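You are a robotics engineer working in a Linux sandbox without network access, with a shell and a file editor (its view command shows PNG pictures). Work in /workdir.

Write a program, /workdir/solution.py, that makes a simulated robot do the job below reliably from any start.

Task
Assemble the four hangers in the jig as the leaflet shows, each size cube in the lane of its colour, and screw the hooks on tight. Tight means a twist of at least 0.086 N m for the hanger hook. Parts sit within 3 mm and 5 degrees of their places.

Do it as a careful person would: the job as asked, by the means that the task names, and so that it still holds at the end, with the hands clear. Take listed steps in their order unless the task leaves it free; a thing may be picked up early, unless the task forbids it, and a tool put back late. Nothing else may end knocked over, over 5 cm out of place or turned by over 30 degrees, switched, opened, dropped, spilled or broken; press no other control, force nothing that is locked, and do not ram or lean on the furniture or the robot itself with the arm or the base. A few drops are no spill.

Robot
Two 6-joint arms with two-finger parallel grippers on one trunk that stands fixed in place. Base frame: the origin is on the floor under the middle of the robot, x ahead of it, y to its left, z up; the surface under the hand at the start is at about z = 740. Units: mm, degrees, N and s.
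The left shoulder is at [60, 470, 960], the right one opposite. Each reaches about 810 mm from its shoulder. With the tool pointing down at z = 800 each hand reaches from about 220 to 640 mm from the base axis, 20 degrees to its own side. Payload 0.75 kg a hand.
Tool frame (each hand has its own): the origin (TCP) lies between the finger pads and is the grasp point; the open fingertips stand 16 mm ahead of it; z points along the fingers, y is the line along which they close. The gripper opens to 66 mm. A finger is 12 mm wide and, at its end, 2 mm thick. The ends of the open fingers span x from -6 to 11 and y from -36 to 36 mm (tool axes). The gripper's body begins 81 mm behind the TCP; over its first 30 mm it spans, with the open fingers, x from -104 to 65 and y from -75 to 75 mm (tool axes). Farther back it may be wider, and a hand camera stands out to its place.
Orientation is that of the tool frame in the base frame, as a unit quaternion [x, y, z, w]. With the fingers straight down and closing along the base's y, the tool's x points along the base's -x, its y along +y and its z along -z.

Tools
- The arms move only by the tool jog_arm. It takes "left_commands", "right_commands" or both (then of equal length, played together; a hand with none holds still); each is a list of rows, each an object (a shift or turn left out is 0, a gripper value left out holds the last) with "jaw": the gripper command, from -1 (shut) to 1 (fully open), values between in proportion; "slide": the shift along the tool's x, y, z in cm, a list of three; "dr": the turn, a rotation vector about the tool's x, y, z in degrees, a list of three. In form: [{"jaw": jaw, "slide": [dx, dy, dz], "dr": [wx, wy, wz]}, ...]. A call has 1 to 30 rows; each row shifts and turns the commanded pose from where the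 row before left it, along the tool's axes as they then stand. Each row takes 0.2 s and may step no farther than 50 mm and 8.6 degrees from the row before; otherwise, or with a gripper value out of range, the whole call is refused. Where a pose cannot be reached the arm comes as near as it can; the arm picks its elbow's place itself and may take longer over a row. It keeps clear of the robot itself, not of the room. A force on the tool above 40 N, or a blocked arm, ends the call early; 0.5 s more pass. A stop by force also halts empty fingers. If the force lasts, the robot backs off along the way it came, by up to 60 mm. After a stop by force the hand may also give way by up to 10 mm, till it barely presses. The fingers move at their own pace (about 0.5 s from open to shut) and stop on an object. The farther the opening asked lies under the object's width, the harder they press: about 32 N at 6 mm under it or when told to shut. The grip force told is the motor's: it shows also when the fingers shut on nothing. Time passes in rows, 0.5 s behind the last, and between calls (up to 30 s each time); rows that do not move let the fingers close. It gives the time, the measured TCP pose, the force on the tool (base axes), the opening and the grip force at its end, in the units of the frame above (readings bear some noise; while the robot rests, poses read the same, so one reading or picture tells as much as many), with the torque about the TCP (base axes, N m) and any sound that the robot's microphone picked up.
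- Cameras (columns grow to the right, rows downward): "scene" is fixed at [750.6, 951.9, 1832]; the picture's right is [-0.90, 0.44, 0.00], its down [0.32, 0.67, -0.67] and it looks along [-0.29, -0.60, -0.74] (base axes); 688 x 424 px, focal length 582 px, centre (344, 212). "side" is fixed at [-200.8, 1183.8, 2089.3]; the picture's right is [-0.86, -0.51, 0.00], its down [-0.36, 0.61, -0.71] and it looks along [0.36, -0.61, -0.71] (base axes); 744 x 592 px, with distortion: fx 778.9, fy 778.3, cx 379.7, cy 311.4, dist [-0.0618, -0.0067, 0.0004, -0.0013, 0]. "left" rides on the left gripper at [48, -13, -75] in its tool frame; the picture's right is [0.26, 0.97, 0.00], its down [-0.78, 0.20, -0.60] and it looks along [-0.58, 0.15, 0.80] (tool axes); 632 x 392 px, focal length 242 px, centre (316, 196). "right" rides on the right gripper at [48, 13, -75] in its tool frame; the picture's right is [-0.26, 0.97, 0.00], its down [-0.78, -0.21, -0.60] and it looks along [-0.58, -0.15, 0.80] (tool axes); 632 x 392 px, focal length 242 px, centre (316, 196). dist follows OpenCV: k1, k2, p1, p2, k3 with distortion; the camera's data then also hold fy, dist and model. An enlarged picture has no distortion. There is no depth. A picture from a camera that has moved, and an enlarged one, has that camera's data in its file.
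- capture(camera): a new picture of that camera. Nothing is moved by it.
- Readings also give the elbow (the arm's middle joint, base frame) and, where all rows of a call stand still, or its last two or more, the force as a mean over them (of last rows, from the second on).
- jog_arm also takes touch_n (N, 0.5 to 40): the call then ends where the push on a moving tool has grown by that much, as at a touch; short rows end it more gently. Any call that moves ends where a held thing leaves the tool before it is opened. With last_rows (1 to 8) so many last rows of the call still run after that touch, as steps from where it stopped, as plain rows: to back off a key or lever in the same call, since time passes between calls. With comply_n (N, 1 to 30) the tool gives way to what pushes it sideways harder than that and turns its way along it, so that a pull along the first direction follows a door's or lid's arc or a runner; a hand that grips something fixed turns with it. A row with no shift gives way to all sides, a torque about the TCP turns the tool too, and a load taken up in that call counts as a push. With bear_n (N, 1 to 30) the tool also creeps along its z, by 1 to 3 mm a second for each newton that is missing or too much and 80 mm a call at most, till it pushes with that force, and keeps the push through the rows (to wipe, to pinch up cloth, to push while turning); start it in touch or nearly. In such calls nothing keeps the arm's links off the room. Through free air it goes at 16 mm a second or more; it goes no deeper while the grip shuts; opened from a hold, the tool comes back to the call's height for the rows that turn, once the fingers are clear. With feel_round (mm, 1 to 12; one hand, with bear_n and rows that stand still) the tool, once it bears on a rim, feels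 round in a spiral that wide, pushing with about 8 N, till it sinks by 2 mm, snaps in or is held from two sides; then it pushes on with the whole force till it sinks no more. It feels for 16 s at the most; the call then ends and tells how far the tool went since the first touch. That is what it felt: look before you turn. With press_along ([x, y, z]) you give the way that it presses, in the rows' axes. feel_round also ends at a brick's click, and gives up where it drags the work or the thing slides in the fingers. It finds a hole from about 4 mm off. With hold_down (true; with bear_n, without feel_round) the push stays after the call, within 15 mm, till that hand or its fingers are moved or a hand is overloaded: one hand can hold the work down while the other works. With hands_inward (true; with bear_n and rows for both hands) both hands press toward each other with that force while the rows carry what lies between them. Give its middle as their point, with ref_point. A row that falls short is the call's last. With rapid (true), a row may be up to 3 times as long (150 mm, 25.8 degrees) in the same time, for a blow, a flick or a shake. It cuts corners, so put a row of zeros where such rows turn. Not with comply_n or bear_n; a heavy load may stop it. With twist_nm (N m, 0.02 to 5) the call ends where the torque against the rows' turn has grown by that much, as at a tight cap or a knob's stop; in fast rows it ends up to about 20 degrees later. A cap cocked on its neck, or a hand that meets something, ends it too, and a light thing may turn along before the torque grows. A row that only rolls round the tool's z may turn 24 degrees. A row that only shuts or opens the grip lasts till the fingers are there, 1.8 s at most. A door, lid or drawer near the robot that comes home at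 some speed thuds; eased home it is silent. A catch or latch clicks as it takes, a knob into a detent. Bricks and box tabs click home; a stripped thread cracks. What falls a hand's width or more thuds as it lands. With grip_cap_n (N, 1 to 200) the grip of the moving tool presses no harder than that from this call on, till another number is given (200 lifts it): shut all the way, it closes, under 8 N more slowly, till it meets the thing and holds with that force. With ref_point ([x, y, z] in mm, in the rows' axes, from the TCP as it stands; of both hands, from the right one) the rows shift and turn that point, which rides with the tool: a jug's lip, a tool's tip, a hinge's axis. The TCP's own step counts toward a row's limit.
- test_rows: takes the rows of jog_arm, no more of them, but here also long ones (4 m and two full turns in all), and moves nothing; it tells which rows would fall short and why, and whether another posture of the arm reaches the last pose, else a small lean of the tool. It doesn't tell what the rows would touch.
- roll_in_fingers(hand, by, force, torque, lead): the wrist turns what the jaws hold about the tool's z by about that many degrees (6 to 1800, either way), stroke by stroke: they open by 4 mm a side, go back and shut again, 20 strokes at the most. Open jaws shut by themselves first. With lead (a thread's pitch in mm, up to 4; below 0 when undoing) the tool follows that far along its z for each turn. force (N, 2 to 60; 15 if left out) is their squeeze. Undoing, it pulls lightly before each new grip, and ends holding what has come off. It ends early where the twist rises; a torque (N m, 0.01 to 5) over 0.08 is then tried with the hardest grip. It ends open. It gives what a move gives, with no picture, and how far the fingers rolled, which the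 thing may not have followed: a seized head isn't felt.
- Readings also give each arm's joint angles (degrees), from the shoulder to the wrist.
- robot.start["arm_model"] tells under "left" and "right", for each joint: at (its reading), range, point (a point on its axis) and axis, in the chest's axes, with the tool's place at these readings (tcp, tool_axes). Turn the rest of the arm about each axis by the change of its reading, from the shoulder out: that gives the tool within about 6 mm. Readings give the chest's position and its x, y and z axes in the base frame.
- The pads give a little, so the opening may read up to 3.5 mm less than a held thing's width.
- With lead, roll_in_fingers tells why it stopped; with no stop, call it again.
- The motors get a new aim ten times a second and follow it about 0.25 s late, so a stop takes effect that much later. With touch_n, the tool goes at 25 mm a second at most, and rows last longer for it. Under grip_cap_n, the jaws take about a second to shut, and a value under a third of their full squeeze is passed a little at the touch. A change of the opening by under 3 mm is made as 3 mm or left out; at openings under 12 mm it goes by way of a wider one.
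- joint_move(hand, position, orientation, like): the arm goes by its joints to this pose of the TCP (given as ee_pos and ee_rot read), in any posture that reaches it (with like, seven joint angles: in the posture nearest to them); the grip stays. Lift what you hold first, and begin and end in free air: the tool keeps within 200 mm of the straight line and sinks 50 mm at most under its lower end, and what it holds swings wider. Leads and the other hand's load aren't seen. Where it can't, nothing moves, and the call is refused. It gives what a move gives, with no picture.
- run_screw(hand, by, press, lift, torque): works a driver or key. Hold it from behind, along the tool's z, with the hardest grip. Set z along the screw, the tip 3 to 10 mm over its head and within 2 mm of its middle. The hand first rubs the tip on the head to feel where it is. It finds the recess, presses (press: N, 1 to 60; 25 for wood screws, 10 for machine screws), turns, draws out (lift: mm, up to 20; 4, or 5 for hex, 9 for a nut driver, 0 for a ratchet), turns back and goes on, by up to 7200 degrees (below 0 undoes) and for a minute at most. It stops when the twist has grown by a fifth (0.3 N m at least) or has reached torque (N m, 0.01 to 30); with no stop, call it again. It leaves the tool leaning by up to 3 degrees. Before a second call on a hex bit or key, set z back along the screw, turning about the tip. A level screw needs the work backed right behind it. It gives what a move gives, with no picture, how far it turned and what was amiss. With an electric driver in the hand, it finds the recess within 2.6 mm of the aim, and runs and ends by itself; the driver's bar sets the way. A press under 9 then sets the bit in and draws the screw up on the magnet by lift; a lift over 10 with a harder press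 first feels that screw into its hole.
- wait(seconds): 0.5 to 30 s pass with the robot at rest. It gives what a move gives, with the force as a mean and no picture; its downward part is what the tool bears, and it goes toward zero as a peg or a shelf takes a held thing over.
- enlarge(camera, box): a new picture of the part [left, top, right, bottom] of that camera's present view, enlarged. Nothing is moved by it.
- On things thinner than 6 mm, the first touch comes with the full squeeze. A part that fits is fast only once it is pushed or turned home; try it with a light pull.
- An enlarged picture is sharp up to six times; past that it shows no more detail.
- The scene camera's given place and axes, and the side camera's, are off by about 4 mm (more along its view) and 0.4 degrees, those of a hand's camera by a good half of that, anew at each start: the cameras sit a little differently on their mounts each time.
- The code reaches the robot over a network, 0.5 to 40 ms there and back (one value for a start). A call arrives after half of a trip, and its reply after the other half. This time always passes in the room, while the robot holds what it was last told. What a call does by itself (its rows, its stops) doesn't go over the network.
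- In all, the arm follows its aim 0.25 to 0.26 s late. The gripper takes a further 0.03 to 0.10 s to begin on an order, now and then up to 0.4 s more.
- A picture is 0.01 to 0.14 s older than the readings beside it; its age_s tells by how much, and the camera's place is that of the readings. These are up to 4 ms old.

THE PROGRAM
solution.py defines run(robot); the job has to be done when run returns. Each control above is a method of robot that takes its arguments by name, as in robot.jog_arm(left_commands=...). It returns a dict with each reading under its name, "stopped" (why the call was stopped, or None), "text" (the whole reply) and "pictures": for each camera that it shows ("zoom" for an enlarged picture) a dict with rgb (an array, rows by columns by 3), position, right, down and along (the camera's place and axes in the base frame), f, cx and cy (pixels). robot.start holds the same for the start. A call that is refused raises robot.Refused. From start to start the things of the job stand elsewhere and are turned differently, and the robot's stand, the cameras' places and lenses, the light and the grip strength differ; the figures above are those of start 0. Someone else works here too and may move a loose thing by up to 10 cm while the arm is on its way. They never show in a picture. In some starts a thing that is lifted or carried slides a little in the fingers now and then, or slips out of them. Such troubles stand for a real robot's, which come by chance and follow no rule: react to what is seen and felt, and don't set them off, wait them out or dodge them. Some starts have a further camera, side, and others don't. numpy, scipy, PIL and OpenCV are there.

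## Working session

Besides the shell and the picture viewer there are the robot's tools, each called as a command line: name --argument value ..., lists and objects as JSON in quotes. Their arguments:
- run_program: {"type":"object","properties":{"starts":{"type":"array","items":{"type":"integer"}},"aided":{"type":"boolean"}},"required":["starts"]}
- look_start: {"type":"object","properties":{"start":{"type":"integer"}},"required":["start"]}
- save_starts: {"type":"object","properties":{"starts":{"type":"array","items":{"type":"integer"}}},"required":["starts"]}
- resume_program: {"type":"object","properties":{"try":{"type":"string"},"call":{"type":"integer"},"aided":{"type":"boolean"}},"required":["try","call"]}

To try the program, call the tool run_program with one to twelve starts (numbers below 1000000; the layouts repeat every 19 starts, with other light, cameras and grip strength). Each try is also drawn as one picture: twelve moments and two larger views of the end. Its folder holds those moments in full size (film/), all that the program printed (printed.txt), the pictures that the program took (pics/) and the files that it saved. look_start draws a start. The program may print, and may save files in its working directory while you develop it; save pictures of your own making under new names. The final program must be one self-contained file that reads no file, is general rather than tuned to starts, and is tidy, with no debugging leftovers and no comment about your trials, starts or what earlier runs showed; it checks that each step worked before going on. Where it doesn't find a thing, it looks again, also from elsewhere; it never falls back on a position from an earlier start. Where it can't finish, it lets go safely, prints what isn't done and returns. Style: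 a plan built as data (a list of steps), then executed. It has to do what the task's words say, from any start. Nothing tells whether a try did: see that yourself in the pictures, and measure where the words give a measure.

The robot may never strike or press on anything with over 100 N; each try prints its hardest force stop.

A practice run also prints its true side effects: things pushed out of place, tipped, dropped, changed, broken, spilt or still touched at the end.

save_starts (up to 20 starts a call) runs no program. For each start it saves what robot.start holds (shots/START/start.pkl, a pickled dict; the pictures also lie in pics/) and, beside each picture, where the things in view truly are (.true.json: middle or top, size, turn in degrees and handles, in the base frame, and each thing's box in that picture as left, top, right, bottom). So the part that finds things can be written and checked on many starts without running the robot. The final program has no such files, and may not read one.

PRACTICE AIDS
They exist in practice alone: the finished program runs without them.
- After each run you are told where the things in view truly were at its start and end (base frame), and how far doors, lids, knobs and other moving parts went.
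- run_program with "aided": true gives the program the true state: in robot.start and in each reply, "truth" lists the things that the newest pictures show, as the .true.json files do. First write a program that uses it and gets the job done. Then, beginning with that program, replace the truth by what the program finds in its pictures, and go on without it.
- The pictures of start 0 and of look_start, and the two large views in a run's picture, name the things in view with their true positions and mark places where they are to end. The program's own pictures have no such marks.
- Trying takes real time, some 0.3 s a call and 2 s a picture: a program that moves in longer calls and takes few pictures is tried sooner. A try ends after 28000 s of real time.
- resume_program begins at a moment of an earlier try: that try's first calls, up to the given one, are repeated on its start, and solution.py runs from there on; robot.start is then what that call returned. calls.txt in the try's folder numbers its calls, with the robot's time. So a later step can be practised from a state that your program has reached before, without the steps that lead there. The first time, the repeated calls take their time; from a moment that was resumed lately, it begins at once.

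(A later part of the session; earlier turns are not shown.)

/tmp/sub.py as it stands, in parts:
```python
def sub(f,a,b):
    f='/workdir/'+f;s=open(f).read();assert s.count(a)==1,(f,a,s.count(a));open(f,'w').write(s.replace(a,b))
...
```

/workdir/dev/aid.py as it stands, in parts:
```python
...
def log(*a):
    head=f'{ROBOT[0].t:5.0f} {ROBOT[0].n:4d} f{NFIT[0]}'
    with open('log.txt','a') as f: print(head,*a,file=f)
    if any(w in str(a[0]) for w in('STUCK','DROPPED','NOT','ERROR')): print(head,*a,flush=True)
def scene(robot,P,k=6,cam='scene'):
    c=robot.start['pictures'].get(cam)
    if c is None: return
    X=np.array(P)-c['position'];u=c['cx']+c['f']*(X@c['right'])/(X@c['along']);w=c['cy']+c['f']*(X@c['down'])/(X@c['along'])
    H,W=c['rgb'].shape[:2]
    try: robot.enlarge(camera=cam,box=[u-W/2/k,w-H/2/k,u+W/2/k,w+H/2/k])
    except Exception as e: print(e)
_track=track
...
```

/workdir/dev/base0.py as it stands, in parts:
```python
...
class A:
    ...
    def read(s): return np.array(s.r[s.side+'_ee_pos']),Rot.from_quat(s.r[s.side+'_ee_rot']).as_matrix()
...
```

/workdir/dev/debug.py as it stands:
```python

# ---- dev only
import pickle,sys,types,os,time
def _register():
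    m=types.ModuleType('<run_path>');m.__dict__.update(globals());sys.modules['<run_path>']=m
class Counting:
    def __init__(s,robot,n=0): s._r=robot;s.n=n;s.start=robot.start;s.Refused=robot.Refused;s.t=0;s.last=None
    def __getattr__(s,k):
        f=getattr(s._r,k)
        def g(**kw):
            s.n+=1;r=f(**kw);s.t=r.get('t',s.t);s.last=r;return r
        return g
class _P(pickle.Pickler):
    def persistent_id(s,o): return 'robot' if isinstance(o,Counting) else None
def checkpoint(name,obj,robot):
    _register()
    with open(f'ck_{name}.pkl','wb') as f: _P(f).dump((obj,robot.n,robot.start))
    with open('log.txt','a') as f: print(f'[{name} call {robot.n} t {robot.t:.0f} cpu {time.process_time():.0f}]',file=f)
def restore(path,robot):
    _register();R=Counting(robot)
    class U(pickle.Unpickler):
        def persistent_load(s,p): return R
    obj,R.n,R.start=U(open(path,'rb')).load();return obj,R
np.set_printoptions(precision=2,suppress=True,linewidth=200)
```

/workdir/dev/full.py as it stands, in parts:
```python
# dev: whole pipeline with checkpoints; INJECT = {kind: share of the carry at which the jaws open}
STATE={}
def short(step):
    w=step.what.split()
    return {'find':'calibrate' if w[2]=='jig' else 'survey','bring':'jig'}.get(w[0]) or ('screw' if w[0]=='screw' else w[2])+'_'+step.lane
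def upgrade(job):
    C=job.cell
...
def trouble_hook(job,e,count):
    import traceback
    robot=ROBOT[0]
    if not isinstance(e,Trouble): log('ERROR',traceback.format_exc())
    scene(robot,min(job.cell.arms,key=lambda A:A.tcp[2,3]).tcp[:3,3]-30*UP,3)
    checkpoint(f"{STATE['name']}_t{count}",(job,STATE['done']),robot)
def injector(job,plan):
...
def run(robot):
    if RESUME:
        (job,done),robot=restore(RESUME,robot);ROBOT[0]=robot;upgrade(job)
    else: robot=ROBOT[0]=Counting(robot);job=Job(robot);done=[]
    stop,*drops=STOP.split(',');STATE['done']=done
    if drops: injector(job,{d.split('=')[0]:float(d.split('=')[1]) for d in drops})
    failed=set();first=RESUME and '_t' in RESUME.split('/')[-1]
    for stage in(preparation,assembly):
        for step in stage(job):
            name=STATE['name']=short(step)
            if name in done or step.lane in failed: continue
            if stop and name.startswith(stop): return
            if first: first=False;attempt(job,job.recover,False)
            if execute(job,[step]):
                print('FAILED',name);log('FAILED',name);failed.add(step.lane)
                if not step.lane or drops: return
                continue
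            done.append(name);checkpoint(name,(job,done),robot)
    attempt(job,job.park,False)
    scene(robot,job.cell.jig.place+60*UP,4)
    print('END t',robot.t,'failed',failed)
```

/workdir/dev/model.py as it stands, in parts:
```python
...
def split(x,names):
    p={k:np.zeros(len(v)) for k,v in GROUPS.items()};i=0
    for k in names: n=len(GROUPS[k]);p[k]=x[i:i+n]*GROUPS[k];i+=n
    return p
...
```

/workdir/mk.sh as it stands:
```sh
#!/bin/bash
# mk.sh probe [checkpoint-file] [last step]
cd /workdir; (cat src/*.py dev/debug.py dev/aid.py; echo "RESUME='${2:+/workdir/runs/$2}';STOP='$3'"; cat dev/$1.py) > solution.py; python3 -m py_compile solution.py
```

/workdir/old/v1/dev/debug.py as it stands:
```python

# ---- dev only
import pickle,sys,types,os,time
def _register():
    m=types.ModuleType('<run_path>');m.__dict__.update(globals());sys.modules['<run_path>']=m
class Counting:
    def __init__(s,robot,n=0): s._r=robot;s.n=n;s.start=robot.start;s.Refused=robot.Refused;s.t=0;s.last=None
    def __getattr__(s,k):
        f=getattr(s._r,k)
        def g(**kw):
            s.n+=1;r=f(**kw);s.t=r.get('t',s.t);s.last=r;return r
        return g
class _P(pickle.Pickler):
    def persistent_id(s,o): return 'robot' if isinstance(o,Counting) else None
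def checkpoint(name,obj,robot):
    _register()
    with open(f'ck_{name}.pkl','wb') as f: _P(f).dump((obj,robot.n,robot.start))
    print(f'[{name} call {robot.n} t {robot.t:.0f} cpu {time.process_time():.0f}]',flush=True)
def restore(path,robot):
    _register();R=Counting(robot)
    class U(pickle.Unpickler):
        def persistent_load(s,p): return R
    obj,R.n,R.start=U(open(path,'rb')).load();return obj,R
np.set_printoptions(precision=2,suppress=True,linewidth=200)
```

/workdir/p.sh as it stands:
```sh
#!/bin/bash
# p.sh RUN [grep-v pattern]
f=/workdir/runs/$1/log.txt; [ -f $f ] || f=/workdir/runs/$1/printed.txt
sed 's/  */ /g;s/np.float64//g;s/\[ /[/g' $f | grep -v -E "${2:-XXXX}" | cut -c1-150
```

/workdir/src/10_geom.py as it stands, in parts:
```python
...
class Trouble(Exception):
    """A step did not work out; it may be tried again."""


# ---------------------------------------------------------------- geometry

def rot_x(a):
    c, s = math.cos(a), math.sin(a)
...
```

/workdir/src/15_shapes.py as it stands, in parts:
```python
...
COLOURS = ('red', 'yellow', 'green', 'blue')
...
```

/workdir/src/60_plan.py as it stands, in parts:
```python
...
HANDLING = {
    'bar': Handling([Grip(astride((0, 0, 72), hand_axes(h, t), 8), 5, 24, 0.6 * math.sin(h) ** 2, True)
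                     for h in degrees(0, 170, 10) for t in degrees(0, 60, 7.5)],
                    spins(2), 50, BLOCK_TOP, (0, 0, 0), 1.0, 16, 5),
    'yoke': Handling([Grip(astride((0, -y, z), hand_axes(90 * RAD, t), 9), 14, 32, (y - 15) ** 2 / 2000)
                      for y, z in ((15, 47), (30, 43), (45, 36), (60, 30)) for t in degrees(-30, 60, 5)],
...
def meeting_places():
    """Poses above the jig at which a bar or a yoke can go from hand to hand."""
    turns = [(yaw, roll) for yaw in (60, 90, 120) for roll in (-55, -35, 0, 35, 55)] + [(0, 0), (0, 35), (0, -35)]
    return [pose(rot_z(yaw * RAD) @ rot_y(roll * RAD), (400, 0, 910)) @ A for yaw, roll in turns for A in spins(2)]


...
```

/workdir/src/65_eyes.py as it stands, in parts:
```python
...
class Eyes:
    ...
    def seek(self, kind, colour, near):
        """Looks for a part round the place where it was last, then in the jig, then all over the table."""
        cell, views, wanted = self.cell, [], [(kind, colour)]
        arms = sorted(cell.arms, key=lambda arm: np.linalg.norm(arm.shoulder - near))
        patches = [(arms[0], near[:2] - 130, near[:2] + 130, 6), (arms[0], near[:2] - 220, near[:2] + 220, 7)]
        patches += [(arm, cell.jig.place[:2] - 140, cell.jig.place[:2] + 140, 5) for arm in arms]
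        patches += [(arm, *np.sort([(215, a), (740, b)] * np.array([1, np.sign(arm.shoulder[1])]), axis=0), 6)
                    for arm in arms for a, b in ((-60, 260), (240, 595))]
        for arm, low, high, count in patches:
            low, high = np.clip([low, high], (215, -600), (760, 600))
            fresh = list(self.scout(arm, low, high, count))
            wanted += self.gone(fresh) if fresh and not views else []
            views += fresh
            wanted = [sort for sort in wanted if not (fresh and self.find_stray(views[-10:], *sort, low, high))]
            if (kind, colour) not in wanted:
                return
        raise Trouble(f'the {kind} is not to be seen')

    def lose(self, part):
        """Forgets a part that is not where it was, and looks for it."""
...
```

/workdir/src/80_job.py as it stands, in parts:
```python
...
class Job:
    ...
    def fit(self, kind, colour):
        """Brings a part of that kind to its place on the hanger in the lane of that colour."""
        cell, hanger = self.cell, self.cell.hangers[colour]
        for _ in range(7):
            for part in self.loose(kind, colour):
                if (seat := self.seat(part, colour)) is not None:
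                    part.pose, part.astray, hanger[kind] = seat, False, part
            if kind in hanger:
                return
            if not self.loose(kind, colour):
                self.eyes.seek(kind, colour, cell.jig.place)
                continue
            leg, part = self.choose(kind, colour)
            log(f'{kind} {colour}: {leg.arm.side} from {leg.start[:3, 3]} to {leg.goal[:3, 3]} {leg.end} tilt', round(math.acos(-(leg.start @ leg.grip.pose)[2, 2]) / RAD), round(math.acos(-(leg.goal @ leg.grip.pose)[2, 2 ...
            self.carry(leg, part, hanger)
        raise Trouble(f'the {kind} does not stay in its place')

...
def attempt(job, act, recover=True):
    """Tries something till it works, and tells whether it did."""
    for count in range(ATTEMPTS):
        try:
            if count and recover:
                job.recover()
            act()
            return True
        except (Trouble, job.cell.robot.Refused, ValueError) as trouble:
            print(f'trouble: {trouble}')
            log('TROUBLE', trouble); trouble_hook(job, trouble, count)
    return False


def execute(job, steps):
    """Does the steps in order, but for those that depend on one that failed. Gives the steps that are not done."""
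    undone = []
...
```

```bash
cd /workdir; ./p.sh 040_start11 "tour|down|jig seen|guess|still there" | cut -c1-135 | head -90
```

```text
 0 113 f0 bar green: left from [437.5 283.56 752.03] to [504.18 -19.22 766.2 ] place tilt 45 45 cost 2.02 
 183 118 f1 measure bar [0.58 0.17 -0.83] [0.2 0.13 0.04] 0.77 339 
 185 121 f2 measure bar [1.58 -0.03 -1.4 ] [0.02 -0.05 0.11] 0.76 410 
 190 127 f6 hold bar [-0.35 0.21 0.52] [0.01 -0.3 -0.02] 0.75 0.75 406 3.5 
 195 128 f6 DROPPED bar [526.06 108.51 905.41]
 195 128 f6 TROUBLE injected drop
[bar_green_t0 call 129 t 195 cpu 4]
 221 146 f21 stray bar [526.36 150.77 784.92] 0.65 759
 221 146 f22 stray bar [524.57 148.02 786.43] 0.74 753
 221 146 f23 stray bar [524.59 148.86 786.81] 0.73 757
 221 146 f24 stray bar [518.75 146.6 781.4 ] 0.78 707
 221 146 f25 stray bar [515.64 148.44 791.61] 0.65 643
 244 153 f27 examine bar [518.34 146.73 781.82] [0. 0.24 0.97] 0.82 615
 244 153 f27 TROUBLE the bar slipped out of the fingers
[bar_green_t1 call 154 t 244 cpu 17]
 258 160 f31 jig [468.98 -19.33 766.2 ] 0.06540119674540916
 258 160 f31 bar green: left from [518.34 146.73 782. ] to [503.98 -19.29 766.2 ] place tilt 53 52 cost 2.16 
 271 165 f32 measure bar [0.89 0.77 -1.16] [0.28 0.5 0. ] 0.72 317 
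 273 168 f33 measure bar [-0.38 -0.5 0.85] [-0.13 0.29 -0.18] 0.73 415 
 277 173 f37 hold bar [1.54 0.3 -0.57] [0.1 -0.61 0.22] 0.74 0.74 371 3.5 
 282 176 f41 hold bar [0.71 0.03 0.2 ] [-0.1 0.01 -0.09] 0.73 0.73 374 3.5 
 295 186 f46 watch [-0.9 1.15 -3.75] [0.19 -1.24 -0.07] 0.76 617
 306 198 f51 watch [0.17 -0.65 2.58] [-0.2 0.22 0.04] 0.78 515
 306 198 f51 half [-0.89 -124.94 15.67] [-0.79 125.06 15.9 ]
 314 206 f52 measure bar [1.83 -0.11 -1.81] [-0.06 1.57 -0.2 ] 0.78 296 
[bar_green call 206 t 314 cpu 28]
 314 206 f52 bar yellow: left from [547.82 283.74 752.1 ] to [433.63 -18.98 766.2 ] place tilt 23 23 cost 1.62 
 327 211 f53 measure bar [0.27 0.94 -1.59] [0.27 0.07 0.04] 0.7 552 
 329 214 f54 measure bar [0.43 -0.33 -1.13] [0.03 0.29 -0.01] 0.73 551 
 334 220 f58 hold bar [-0.17 0.15 0.41] [0.32 -0.02 -0.35] 0.76 0.76 589 3.9 
 341 221 f58 DROPPED bar [433.37 -24.12 852.74]
 341 221 f58 TROUBLE injected drop
[bar_yellow_t0 call 222 t 341 cpu 31]
 372 240 f72 stray bar [457.74 27.26 788.71] 0.82 689
 372 240 f73 stray bar [457.79 27.2 788.51] 0.82 689
 372 240 f74 stray bar [457.77 27.21 788.57] 0.82 689
 372 240 f75 stray bar [457.77 27.25 788.59] 0.82 689
 372 240 f76 stray bar [457.76 27.24 788.64] 0.82 689
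 398 248 f78 examine bar [457.56 25.69 788.9 ] [1. 0.04 0.01] 0.81 619
 398 248 f78 TROUBLE the bar slipped out of the fingers
[bar_yellow_t1 call 249 t 398 cpu 42]
 412 255 f82 jig [468.92 -19.62 766.2 ] 0.06755274814799668
 412 255 f82 bar yellow: left from [457.56 25.69 789.82] to [400. 0. 910.] air tilt 15 41 cost 4.1 ROUGH [-6.46 -22.3 6. ] 12
 440 260 f83 measure bar [-0.44 0.6 -2.17] [-0.06 0.39 -0.13] 0.69 546 
 442 263 f84 measure bar [-0.05 -0.38 0.3 ] [-0.02 0.08 0.11] 0.66 644 
 447 269 f88 hold bar [-7.35 0.47 -0.57] [-0.27 -1.99 1.81] 0.67 0.68 636 10.9 
 455 272 f93 hold bar [-6.28 0.21 -1.76] [-0.22 -0.94 0.4 ] 0.62 0.67 639 10.9 SLID
 455 272 f93 bar yellow: right from [401.1 -3.71 901.31] to [433.92 -19.67 766.2 ] place tilt 26 30 cost 1.66 
 463 276 f94 measure bar [-3.16 5.4 3.2 ] [1.15 0.99 -0.22] 0.71 394 
 466 279 f95 measure bar [0.25 -0.46 2.43] [-0.11 -0.22 0.03] 0.75 499 
 477 288 f99 hold bar [0.47 -0.8 1.22] [-0.01 -1.71 2.74] 0.7 0.72 568 3.4 
 483 291 f103 hold bar [0.86 -0.68 1.14] [0.11 -1.76 3. ] 0.76 0.77 576 3.4 
 498 301 f108 watch [-1.79 -0.95 -0.79] [-0.44 -1.86 0.53] 0.75 569
 515 313 f113 watch [0.11 0.38 -0.57] [0.08 0.12 0.09] 0.75 463
 515 313 f113 half [-0.19 -125.82 14.59] [-0.62 124.18 14.33]
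 523 321 f114 measure bar [1.03 0.34 -1.84] [-0. -0.23 -0.03] 0.75 496 
[bar_yellow call 321 t 523 cpu 76]
 523 321 f114 bar red: left from [492.36 283.64 752.06] to [363.92 -20. 766.2 ] place tilt 7 8 cost 1.51 
 534 326 f115 measure bar [0.39 0.45 -2.06] [0.22 -0.14 0. ] 0.79 611 
 536 329 f116 measure bar [-0.12 0.28 -0.54] [-0.04 0.46 -0.03] 0.77 656 
 542 335 f120 hold bar [0.06 0.42 0.29] [0.25 -0.22 -0.01] 0.78 0.79 674 3.6 
 550 338 f124 hold bar [-0.4 0.13 1.26] [-0. 0.34 -0.16] 0.83 0.83 679 3.6 
 564 348 f129 watch [-0.69 0.02 0.07] [-0.02 -0.33 0.1 ] 0.71 607
 576 362 f134 watch [-0.24 0.42 -1.11] [0.05 0.25 0.26] 0.8 331
 576 362 f134 half [-0.05 -125.09 12.49] [0.07 124.91 13.68]
 584 370 f135 measure bar [1.35 0.25 -2.26] [0.13 0.1 -0.14] 0.79 630 
[bar_red call 370 t 584 cpu 86]
```

```bash
cd /workdir && ./mk.sh full 040_start11/ck_bar_red.pkl "hook,yoke_blue=0.45,yoke_green=0.7,yoke_yellow=0.95,cube_green=0.5,cube_yellow=0.85"
```

```text
(no output)
```

resume_program --try "040_start11" --call 370 --aided true

```text
start 11: the program ran to its end; ended at 3186 s after 1144 calls; force stops 0; side effects: hg yoke2 on the floor; picture: runs/041_start11/film.png
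truly, at the start (base frame, mm): hanger jig middle [465.0, -20.0, 771.0], turned -90.0 degrees; hanger bar middle [435.0, 283.0, 799.0], turned -90.0 degrees; hanger yoke middle [435.0, -323.0, 781.0], turned -90.0 degrees; red size cube middle [310.0, 180.0, 760.0], turned -45.0 degrees; hanger bar middle [490.0, 283.0, 799.0], turned -90.0 degrees; hanger yoke middle [490.0, -323.0, 781.0], turned -90.0 degrees; yellow size cube middle [329.0, 325.0, 760.0], turned -43.0 degrees; hanger bar middle [545.0, 283.0, 799.0], turned -90.0 degrees; hanger yoke middle [545.0, -323.0, 781.0], turned -90.0 degrees; green size cube middle [372.0, 448.0, 748.0], turned 163.0 degrees; hanger bar middle [600.0, 283.0, 799.0], turned -90.0 degrees; hanger yoke middle [600.0, -323.0, 781.0], turned -90.0 degrees; blue size cube middle [313.0, 279.0, 760.0], turned 8.0 degrees; hanger hook middle [355.0, -225.0, 789.0], turned 0.0 degrees; hanger hook middle [355.0, -293.0, 789.0], turned 0.0 degrees; hanger hook middle [355.0, -361.0, 789.0], turned 0.0 degrees
truly, at the end (base frame, mm): hanger jig middle [465.0, -20.0, 771.0], turned -90.0 degrees; hanger bar middle [500.0, -20.0, 813.0], turned -90.0 degrees; hanger yoke middle [570.0, -20.0, 807.0], turned -90.0 degrees; red size cube middle [310.0, 180.0, 760.0], turned -45.0 degrees; hanger bar middle [360.0, -20.0, 813.0], turned -90.0 degrees; hanger yoke middle [500.0, -20.0, 807.0], turned -90.0 degrees; yellow size cube middle [329.0, 325.0, 760.0], turned -43.0 degrees; hanger bar middle [430.0, -19.0, 813.0], turned -90.0 degrees; hanger yoke middle [326.0, -112.0, 7.0], turned 56.0 degrees; green size cube middle [372.0, 448.0, 748.0], turned 163.0 degrees; hanger bar middle [570.0, -21.0, 813.0], turned -90.0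 degrees; hanger yoke middle [430.0, -20.0, 807.0], turned 90.0 degrees; blue size cube middle [313.0, 279.0, 760.0], turned 8.0 degrees; hanger hook middle [355.0, -225.0, 789.0], turned 0.0 degrees; hanger hook middle [355.0, -293.0, 789.0], turned 0.0 degrees; hanger hook middle [355.0, -361.0, 789.0], turned 0.0 degrees
  608  384 f6 DROPPED yoke [ 611.65 -286.64  898.03]
trouble: injected drop
-11.255414890226021 is not a number from 0 to 688
trouble: the yoke slipped out of the fingers
  747  471 f57 DROPPED yoke [520.73 -91.19 895.53]
trouble: injected drop
trouble: the yoke slipped out of the fingers
  864  556 f100 DROPPED yoke [405.8   -8.23 904.3 ]
trouble: injected drop
trouble: the yoke is not to be seen
trouble: the yoke is not to be seen
trouble: the yoke is not to be seen
trouble: the yoke is not to be seen
trouble: the yoke is not to be seen
trouble: the yoke is not to be seen
trouble: the yoke is not to be seen
trouble: the yoke is not to be seen
FAILED yoke_red
```

```bash
cd /workdir; ./p.sh 041_start11 "tour|down|jig seen|guess|still there|pair|stud|peck|hold|watch|half| stray " | cut -c1-135 | head -90
```

```text
 0 370 f0 yoke blue: right from [603.57 -321.6 752.4 ] to [573.67 -18.83 778.2 ] place tilt 45 45 cost 2.48 
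 596 375 f1 measure yoke [0.3 -0.62 -1.31] [-0.02 0.12 -0.33] 0.67 409 
 599 378 f2 measure yoke [0.16 0.71 0.2 ] [0.25 0.11 -0.07] 0.62 369 
 608 384 f6 DROPPED yoke [611.65 -286.64 898.03]
 608 384 f6 TROUBLE injected drop
[yoke_blue_t0 call 385 t 608 cpu 7]
 655 409 f24 examine yoke [607.21 -304.93 765.6 ] [-0.99 -0.02 -0.13] 0.73 437
 673 416 f31 examine yoke [553.01 -322.53 771.91] [-0.97 -0. -0.23] 0.78 452
 673 416 f31 TROUBLE the yoke slipped out of the fingers
[yoke_blue_t1 call 417 t 673 cpu 29]
 683 422 f35 jig [469.13 -19.31 766.2 ] 0.10318070144627553
 683 422 f35 yoke blue: right from [438.88 -322.03 752.3 ] to [574.13 -19.12 778.2 ] place tilt 45 45 cost 2.89 
 692 426 f36 measure yoke [-0.02 0.45 -1.17] [0.12 -0.1 -0.12] 0.75 404 
 694 429 f37 measure yoke [0.07 0.89 -0.02] [0.34 0.15 -0.11] 0.71 400 
 728 458 f51 measure yoke [2.77 2.17 -1.05] [1.04 -2.09 -0.34] 0.66 643 
[yoke_blue call 458 t 728 cpu 40]
 728 458 f51 yoke green: right from [493.93 -322.33 752.36] to [504.13 -19.25 778.2 ] place tilt 55 55 cost 2.11 
 734 462 f52 measure yoke [0.46 0.93 -1.06] [0.06 0.08 -0.24] 0.72 363 
 737 465 f53 measure yoke [0.02 0.96 -0.03] [0.12 0.06 0.06] 0.68 367 
 747 471 f57 DROPPED yoke [520.73 -91.19 895.53]
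 747 471 f57 TROUBLE injected drop
[yoke_green_t0 call 472 t 747 cpu 43]
 786 496 f74 examine yoke [512.19 -138.01 759.43] [-0.01 -0.06 1. ] 0.82 556
 786 496 f74 TROUBLE the yoke slipped out of the fingers
[yoke_green_t1 call 497 t 786 cpu 50]
 794 502 f78 jig [468.8 -19.54 766.2 ] 0.06444249148960006
 794 502 f78 yoke green: right from [512.19 -138.01 759.43] to [503.8 -19.5 778.2] place tilt 29 25 cost 1.65 
 801 506 f79 measure yoke [0.16 0.02 -0.19] [-0.01 0.11 0. ] 0.73 471 
 804 509 f80 measure yoke [0.01 0.13 -0.04] [0.2 -0. -0.01] 0.8 480 
 835 540 f94 measure yoke [3.47 -1.36 0.79] [0.3 -2.94 -0.25] 0.58 599 
[yoke_green call 540 t 835 cpu 59]
 835 540 f94 yoke yellow: right from [553.01 -322.53 772.31] to [400. 0. 910.] air tilt 13 56 cost 4.64 ROUGH [-4.99 21.28 43.62] 23
 848 544 f95 measure yoke [0.48 -0.11 -0.12] [0.01 -0.94 0.11] 0.84 408 
 850 547 f96 measure yoke [0.69 0.07 0.16] [0.04 -0.17 0.22] 0.73 434 
 864 556 f100 DROPPED yoke [405.8 -8.23 904.3 ]
 864 556 f100 TROUBLE injected drop
[yoke_yellow_t0 call 557 t 864 cpu 70]
 1138 666 f149 TROUBLE the yoke is not to be seen
[yoke_yellow_t1 call 667 t 1138 cpu 159]
 1161 675 f155 jig [469.06 -19.34 766.2 ] 0.07771851356220613
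 1161 675 f155 yoke yellow: right from [607.21 -304.93 767.55] to [400. 0. 910.] air tilt 7 36 cost 4.51 ROUGH [-6.98 20.96 43.67] 23
 1181 680 f156 measure yoke [-0.7 0.09 -2.03] [-0.53 0.14 -0.1 ] 0.86 341 
 1184 683 f157 measure yoke [-0.03 -0.03 0.05] [-0.09 -0.23 0.06] 0.86 370 
 1206 694 f165 yoke yellow: left from [399.97 -1.5 907.22] to [434.06 -19.39 778.2 ] place tilt 55 10 cost 2.12 
 1213 698 f166 measure yoke [-0.05 -2.67 -0.5 ] [-0.78 -0.34 -0.29] 0.75 374 
 1216 701 f167 measure yoke [0.75 -0.51 -0.28] [0.05 -0.74 0.54] 0.74 373 
 1262 735 f181 measure yoke [1.02 0.61 0.7 ] [0.2 -0.57 0.16] 0.6 432 
[yoke_yellow call 735 t 1262 cpu 180]
 1518 841 f229 TROUBLE the yoke is not to be seen
[yoke_red_t0 call 842 t 1518 cpu 264]
 1542 848 f233 jig [469.12 -19.5 766.2 ] 0.06433865218925225
 1792 953 f281 TROUBLE the yoke is not to be seen
[yoke_red_t1 call 954 t 1792 cpu 342]
 1810 960 f285 jig [468.75 -19.32 766.2 ] 0.10013789178193992
 2073 1065 f333 TROUBLE the yoke is not to be seen
[yoke_red_t2 call 1066 t 2073 cpu 437]
 2097 1072 f337 jig [468.77 -19.55 766.2 ] 0.06869517711347738
 2356 1177 f385 TROUBLE the yoke is not to be seen
[yoke_red_t3 call 1178 t 2356 cpu 524]
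 2378 1184 f389 jig [468.97 -19.67 766.2 ] 0.08353106832393739
 2643 1289 f437 TROUBLE the yoke is not to be seen
[yoke_red_t4 call 1290 t 2643 cpu 624]
 2667 1296 f441 jig [468.98 -19.64 766.2 ] 0.051230852177778834
 2928 1401 f489 TROUBLE the yoke is not to be seen
[yoke_red_t5 call 1402 t 2928 cpu 714]
 2949 1408 f493 jig [468.59 -19.27 766.2 ] -0.03691991685624871
 3179 1513 f541 TROUBLE the yoke is not to be seen
[yoke_red_t6 call 1514 t 3179 cpu 772]
 3179 1514 f541 FAILED yoke_red
```

```bash
cd /workdir && for r in runs/036_* runs/040* runs/041*; do echo $r $(stat -c %y $r/pics/$(ls -tr $r/pics | head -1) | cut -c12-19) $(stat -c %y $r/log.txt | cut -c12-19) $(ls $r/pics/*.png | wc -l) $(wc -l < $r/calls.txt); done; df -h /workdir | tail -1; du -sh runs; free -m | head -2
```

```text
runs/036_start1 00:00:00 04:48:36 261 849
runs/036_start11 00:00:00 05:04:33 390 1355
runs/036_start12 00:00:00 04:51:22 268 932
runs/036_start14 00:00:00 04:55:43 294 1043
runs/036_start15 00:00:00 04:43:14 300 680
runs/036_start4 00:00:00 04:40:52 258 617
runs/040_start11 00:00:00 06:13:55 113 370
runs/041_start11 00:00:00 07:12:14 497 1513
/dev/vda        252G  8.1G   74G  10% /
6.4G	runs
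               total        used        free      shared  buff/cache   available
Mem:            3984         395        3249          13         588        3589
```

```bash
cd /workdir && for r in runs/036_*; do echo $r $(stat -c %y $r/ck_calibrate.pkl | cut -c12-19) $(stat -c %y $r/ck_survey.pkl | cut -c12-19) $(stat -c %y $r/ck_bar_red.pkl | cut -c12-19) $(stat -c %y $r/log.txt | cut -c12-19); done; stat -c %y runs/035_start6/log.txt runs/041_start11/ck_*.pkl | cut -c12-19 | sort | tr '\n' ' '; ./p.sh 041_start11 | grep -E "still there" | head -20 | awk '{print $6,$7,$8}' | tr '\n' ';';  ./p.sh 041_start11 | grep -E "stray|examine" | sed -n '1,200p' | awk '{print $1,$4,$(NF-1),$NF}' | head -70 | tr '\n' ';'
```

```text
runs/036_start1 04:23:21 04:23:45 04:29:04 04:48:36
runs/036_start11 04:22:46 04:23:12 04:31:02 05:04:33
runs/036_start12 04:23:17 04:23:49 04:29:08 04:51:22
runs/036_start14 04:22:51 04:23:21 04:24:52 04:55:43
runs/036_start15 04:22:48 04:23:19 04:30:15 04:43:14
runs/036_start4 04:22:46 04:23:11 04:30:41 04:40:52
04:18:38 06:20:26 06:21:35 06:23:03 06:23:34 06:24:23 06:25:37 06:26:27 06:32:23 06:35:20 06:40:34 06:44:52 06:50:10 06:55:32 07:01:16 07:07:09 07:12:14 yoke 0.83 524;yoke 0.76 747;yoke 0.18 701;hook 0.68 105;hook 0.6 110;hook 0.68 148;yoke 0.74 248;yoke 0.75 268;hook 0.62 193;hook 0.64 190;hook 0.65 102;hook 0.59 132;hook 0.57 81;hook 0.6 131;hook 0.62 130;633 stray 0.76 724;633 stray 0.76 724;633 stray 0.76 724;633 stray 0.76 721;633 stray 0.76 724;655 examine 0.73 437;655 stray 0.74 716;655 stray 0.75 718;655 stray 0.74 716;655 stray 0.75 715;655 stray 0.74 720;673 examine 0.78 452;770 stray 0.79 609;770 stray 0.79 610;770 stray 0.79 609;770 stray 0.79 610;770 stray 0.79 610;786 examine 0.82 556;892 stray 0.23 573;892 stray 0.29 447;892 stray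 0.28 578;892 stray 0.3 550;892 stray 0.27 560;925 stray 0.28 645;925 stray 0.23 636;925 stray 0.25 592;925 stray 0.17 478;925 stray 0.28 603;950 stray 0.28 329;950 stray 0.22 349;950 stray 0.24 308;950 stray 0.25 385;950 stray 0.3 358;983 stray 0.22 327;983 stray 0.39 393;983 stray 0.28 421;983 stray 0.29 465;983 stray 0.28 414;1026 stray 0.24 583;1026 stray 0.25 591;1026 stray 0.27 527;1026 stray 0.28 687;1026 stray 0.23 590;1059 stray 0.21 272;1059 stray 0.17 340;1059 stray 0.2 392;1059 stray 0.18 534;1059 stray 0.2 336;1103 stray 0.35 317;1103 stray 0.31 333;1103 stray 0.31 304;1103 stray 0.33 335;1103 stray 0.32 316;1138 stray 0.19 540;1138 stray 0.29 381;1138 stray 0.28 387;1138 stray 0.3 382;1138 stray 0.28 360;1288 stray 0.12 35;1288 stray 0.08 28;1288 stray 0.2 57;1288 stray 0.17 53;1288 stray 0.17 58;1317 stray 0.04 27;1317 stray 0.1 34;1317 stray 0.01 41;1317 stray 0.2 51;1317 stray 0.01 36;1340 stray 0.07 52;1340 stray 0.07 59;
```

```bash
cd /workdir && rm -rf runs/00* runs/01* runs/02* && cat > /tmp/e4.py <<'EOF'
exec(open('/tmp/sub.py').read())
sub('src/10_geom.py','''    """A step did not work out; it may be tried again."""
''','''    """A step did not work out; it may be tried again."""


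class Missing(Exception):
    """A part is nowhere to be seen, so a step has to be given up."""
''')
sub('src/60_plan.py',"(400, 0, 910)","(460, 0, 910)")
E='src/65_eyes.py'
sub(E,'''        """Looks for a part round the place where it was last, then in the jig, then all over the table."""''','''        """Looks for a part round the place where it was last, then in the jig, then all over. Tells whether it is found."""''')
sub(E,"""            if (kind, colour) not in wanted:
                return
        raise Trouble(f'the {kind} is not to be seen')
""","""            if (kind, colour) not in wanted:
                return True
        log('   NOT FOUND', kind, colour)
        return False
""")
J='src/80_job.py'
sub(J,"""                self.eyes.seek(kind, colour, cell.jig.place)
                continue
""","""                if not self.eyes.seek(kind, colour, cell.jig.place):
                    raise Missing(f'no loose {kind} is to be seen')
                continue
""")
sub(J,"""            log('TROUBLE', trouble); trouble_hook(job, trouble, count)
    return False
""","""            log('TROUBLE', trouble); trouble_hook(job, trouble, count)
        except Missing as trouble:
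            print(f'trouble: {trouble}')
            break
    return False
""")
F='dev/full.py'
sub(F,"    if drops: injector(job,{d.split('=')[0]:float(d.split('=')[1]) for d in drops})\n","""    if drops==['random']:
        import random
        r=random.Random(int(robot.start['pictures']['left']['rgb'].sum()))
        plan={f'{k}_{r.choice(COLOURS)}':r.uniform(.2,1) for k in HANDLING};log('plan',plan);injector(job,plan);drops=[]
    if drops: injector(job,{d.split('=')[0]:float(d.split('=')[1]) for d in drops})
""")
sub(F,"    print('END t',robot.t,'failed',failed)","    import resource\n    print('END t',robot.t,'failed',failed,'MB',resource.getrusage(0).ru_maxrss//1024)")
sub(F,"STATE={}\n","STATE={}\nimport builtins\ndef print(*a,**k):\n    if k or not str(a[0]).startswith('trouble'): builtins.print(*a,**k)\n")
sub('dev/aid.py',"('STUCK','DROPPED','NOT','ERROR')","('ERROR',)")
sub('dev/aid.py',"    except Exception as e: print(e)","    except Exception as e: pass")
EOF
python3 /tmp/e4.py; ./mk.sh full "" ",random"
```

```text
(no output)
```

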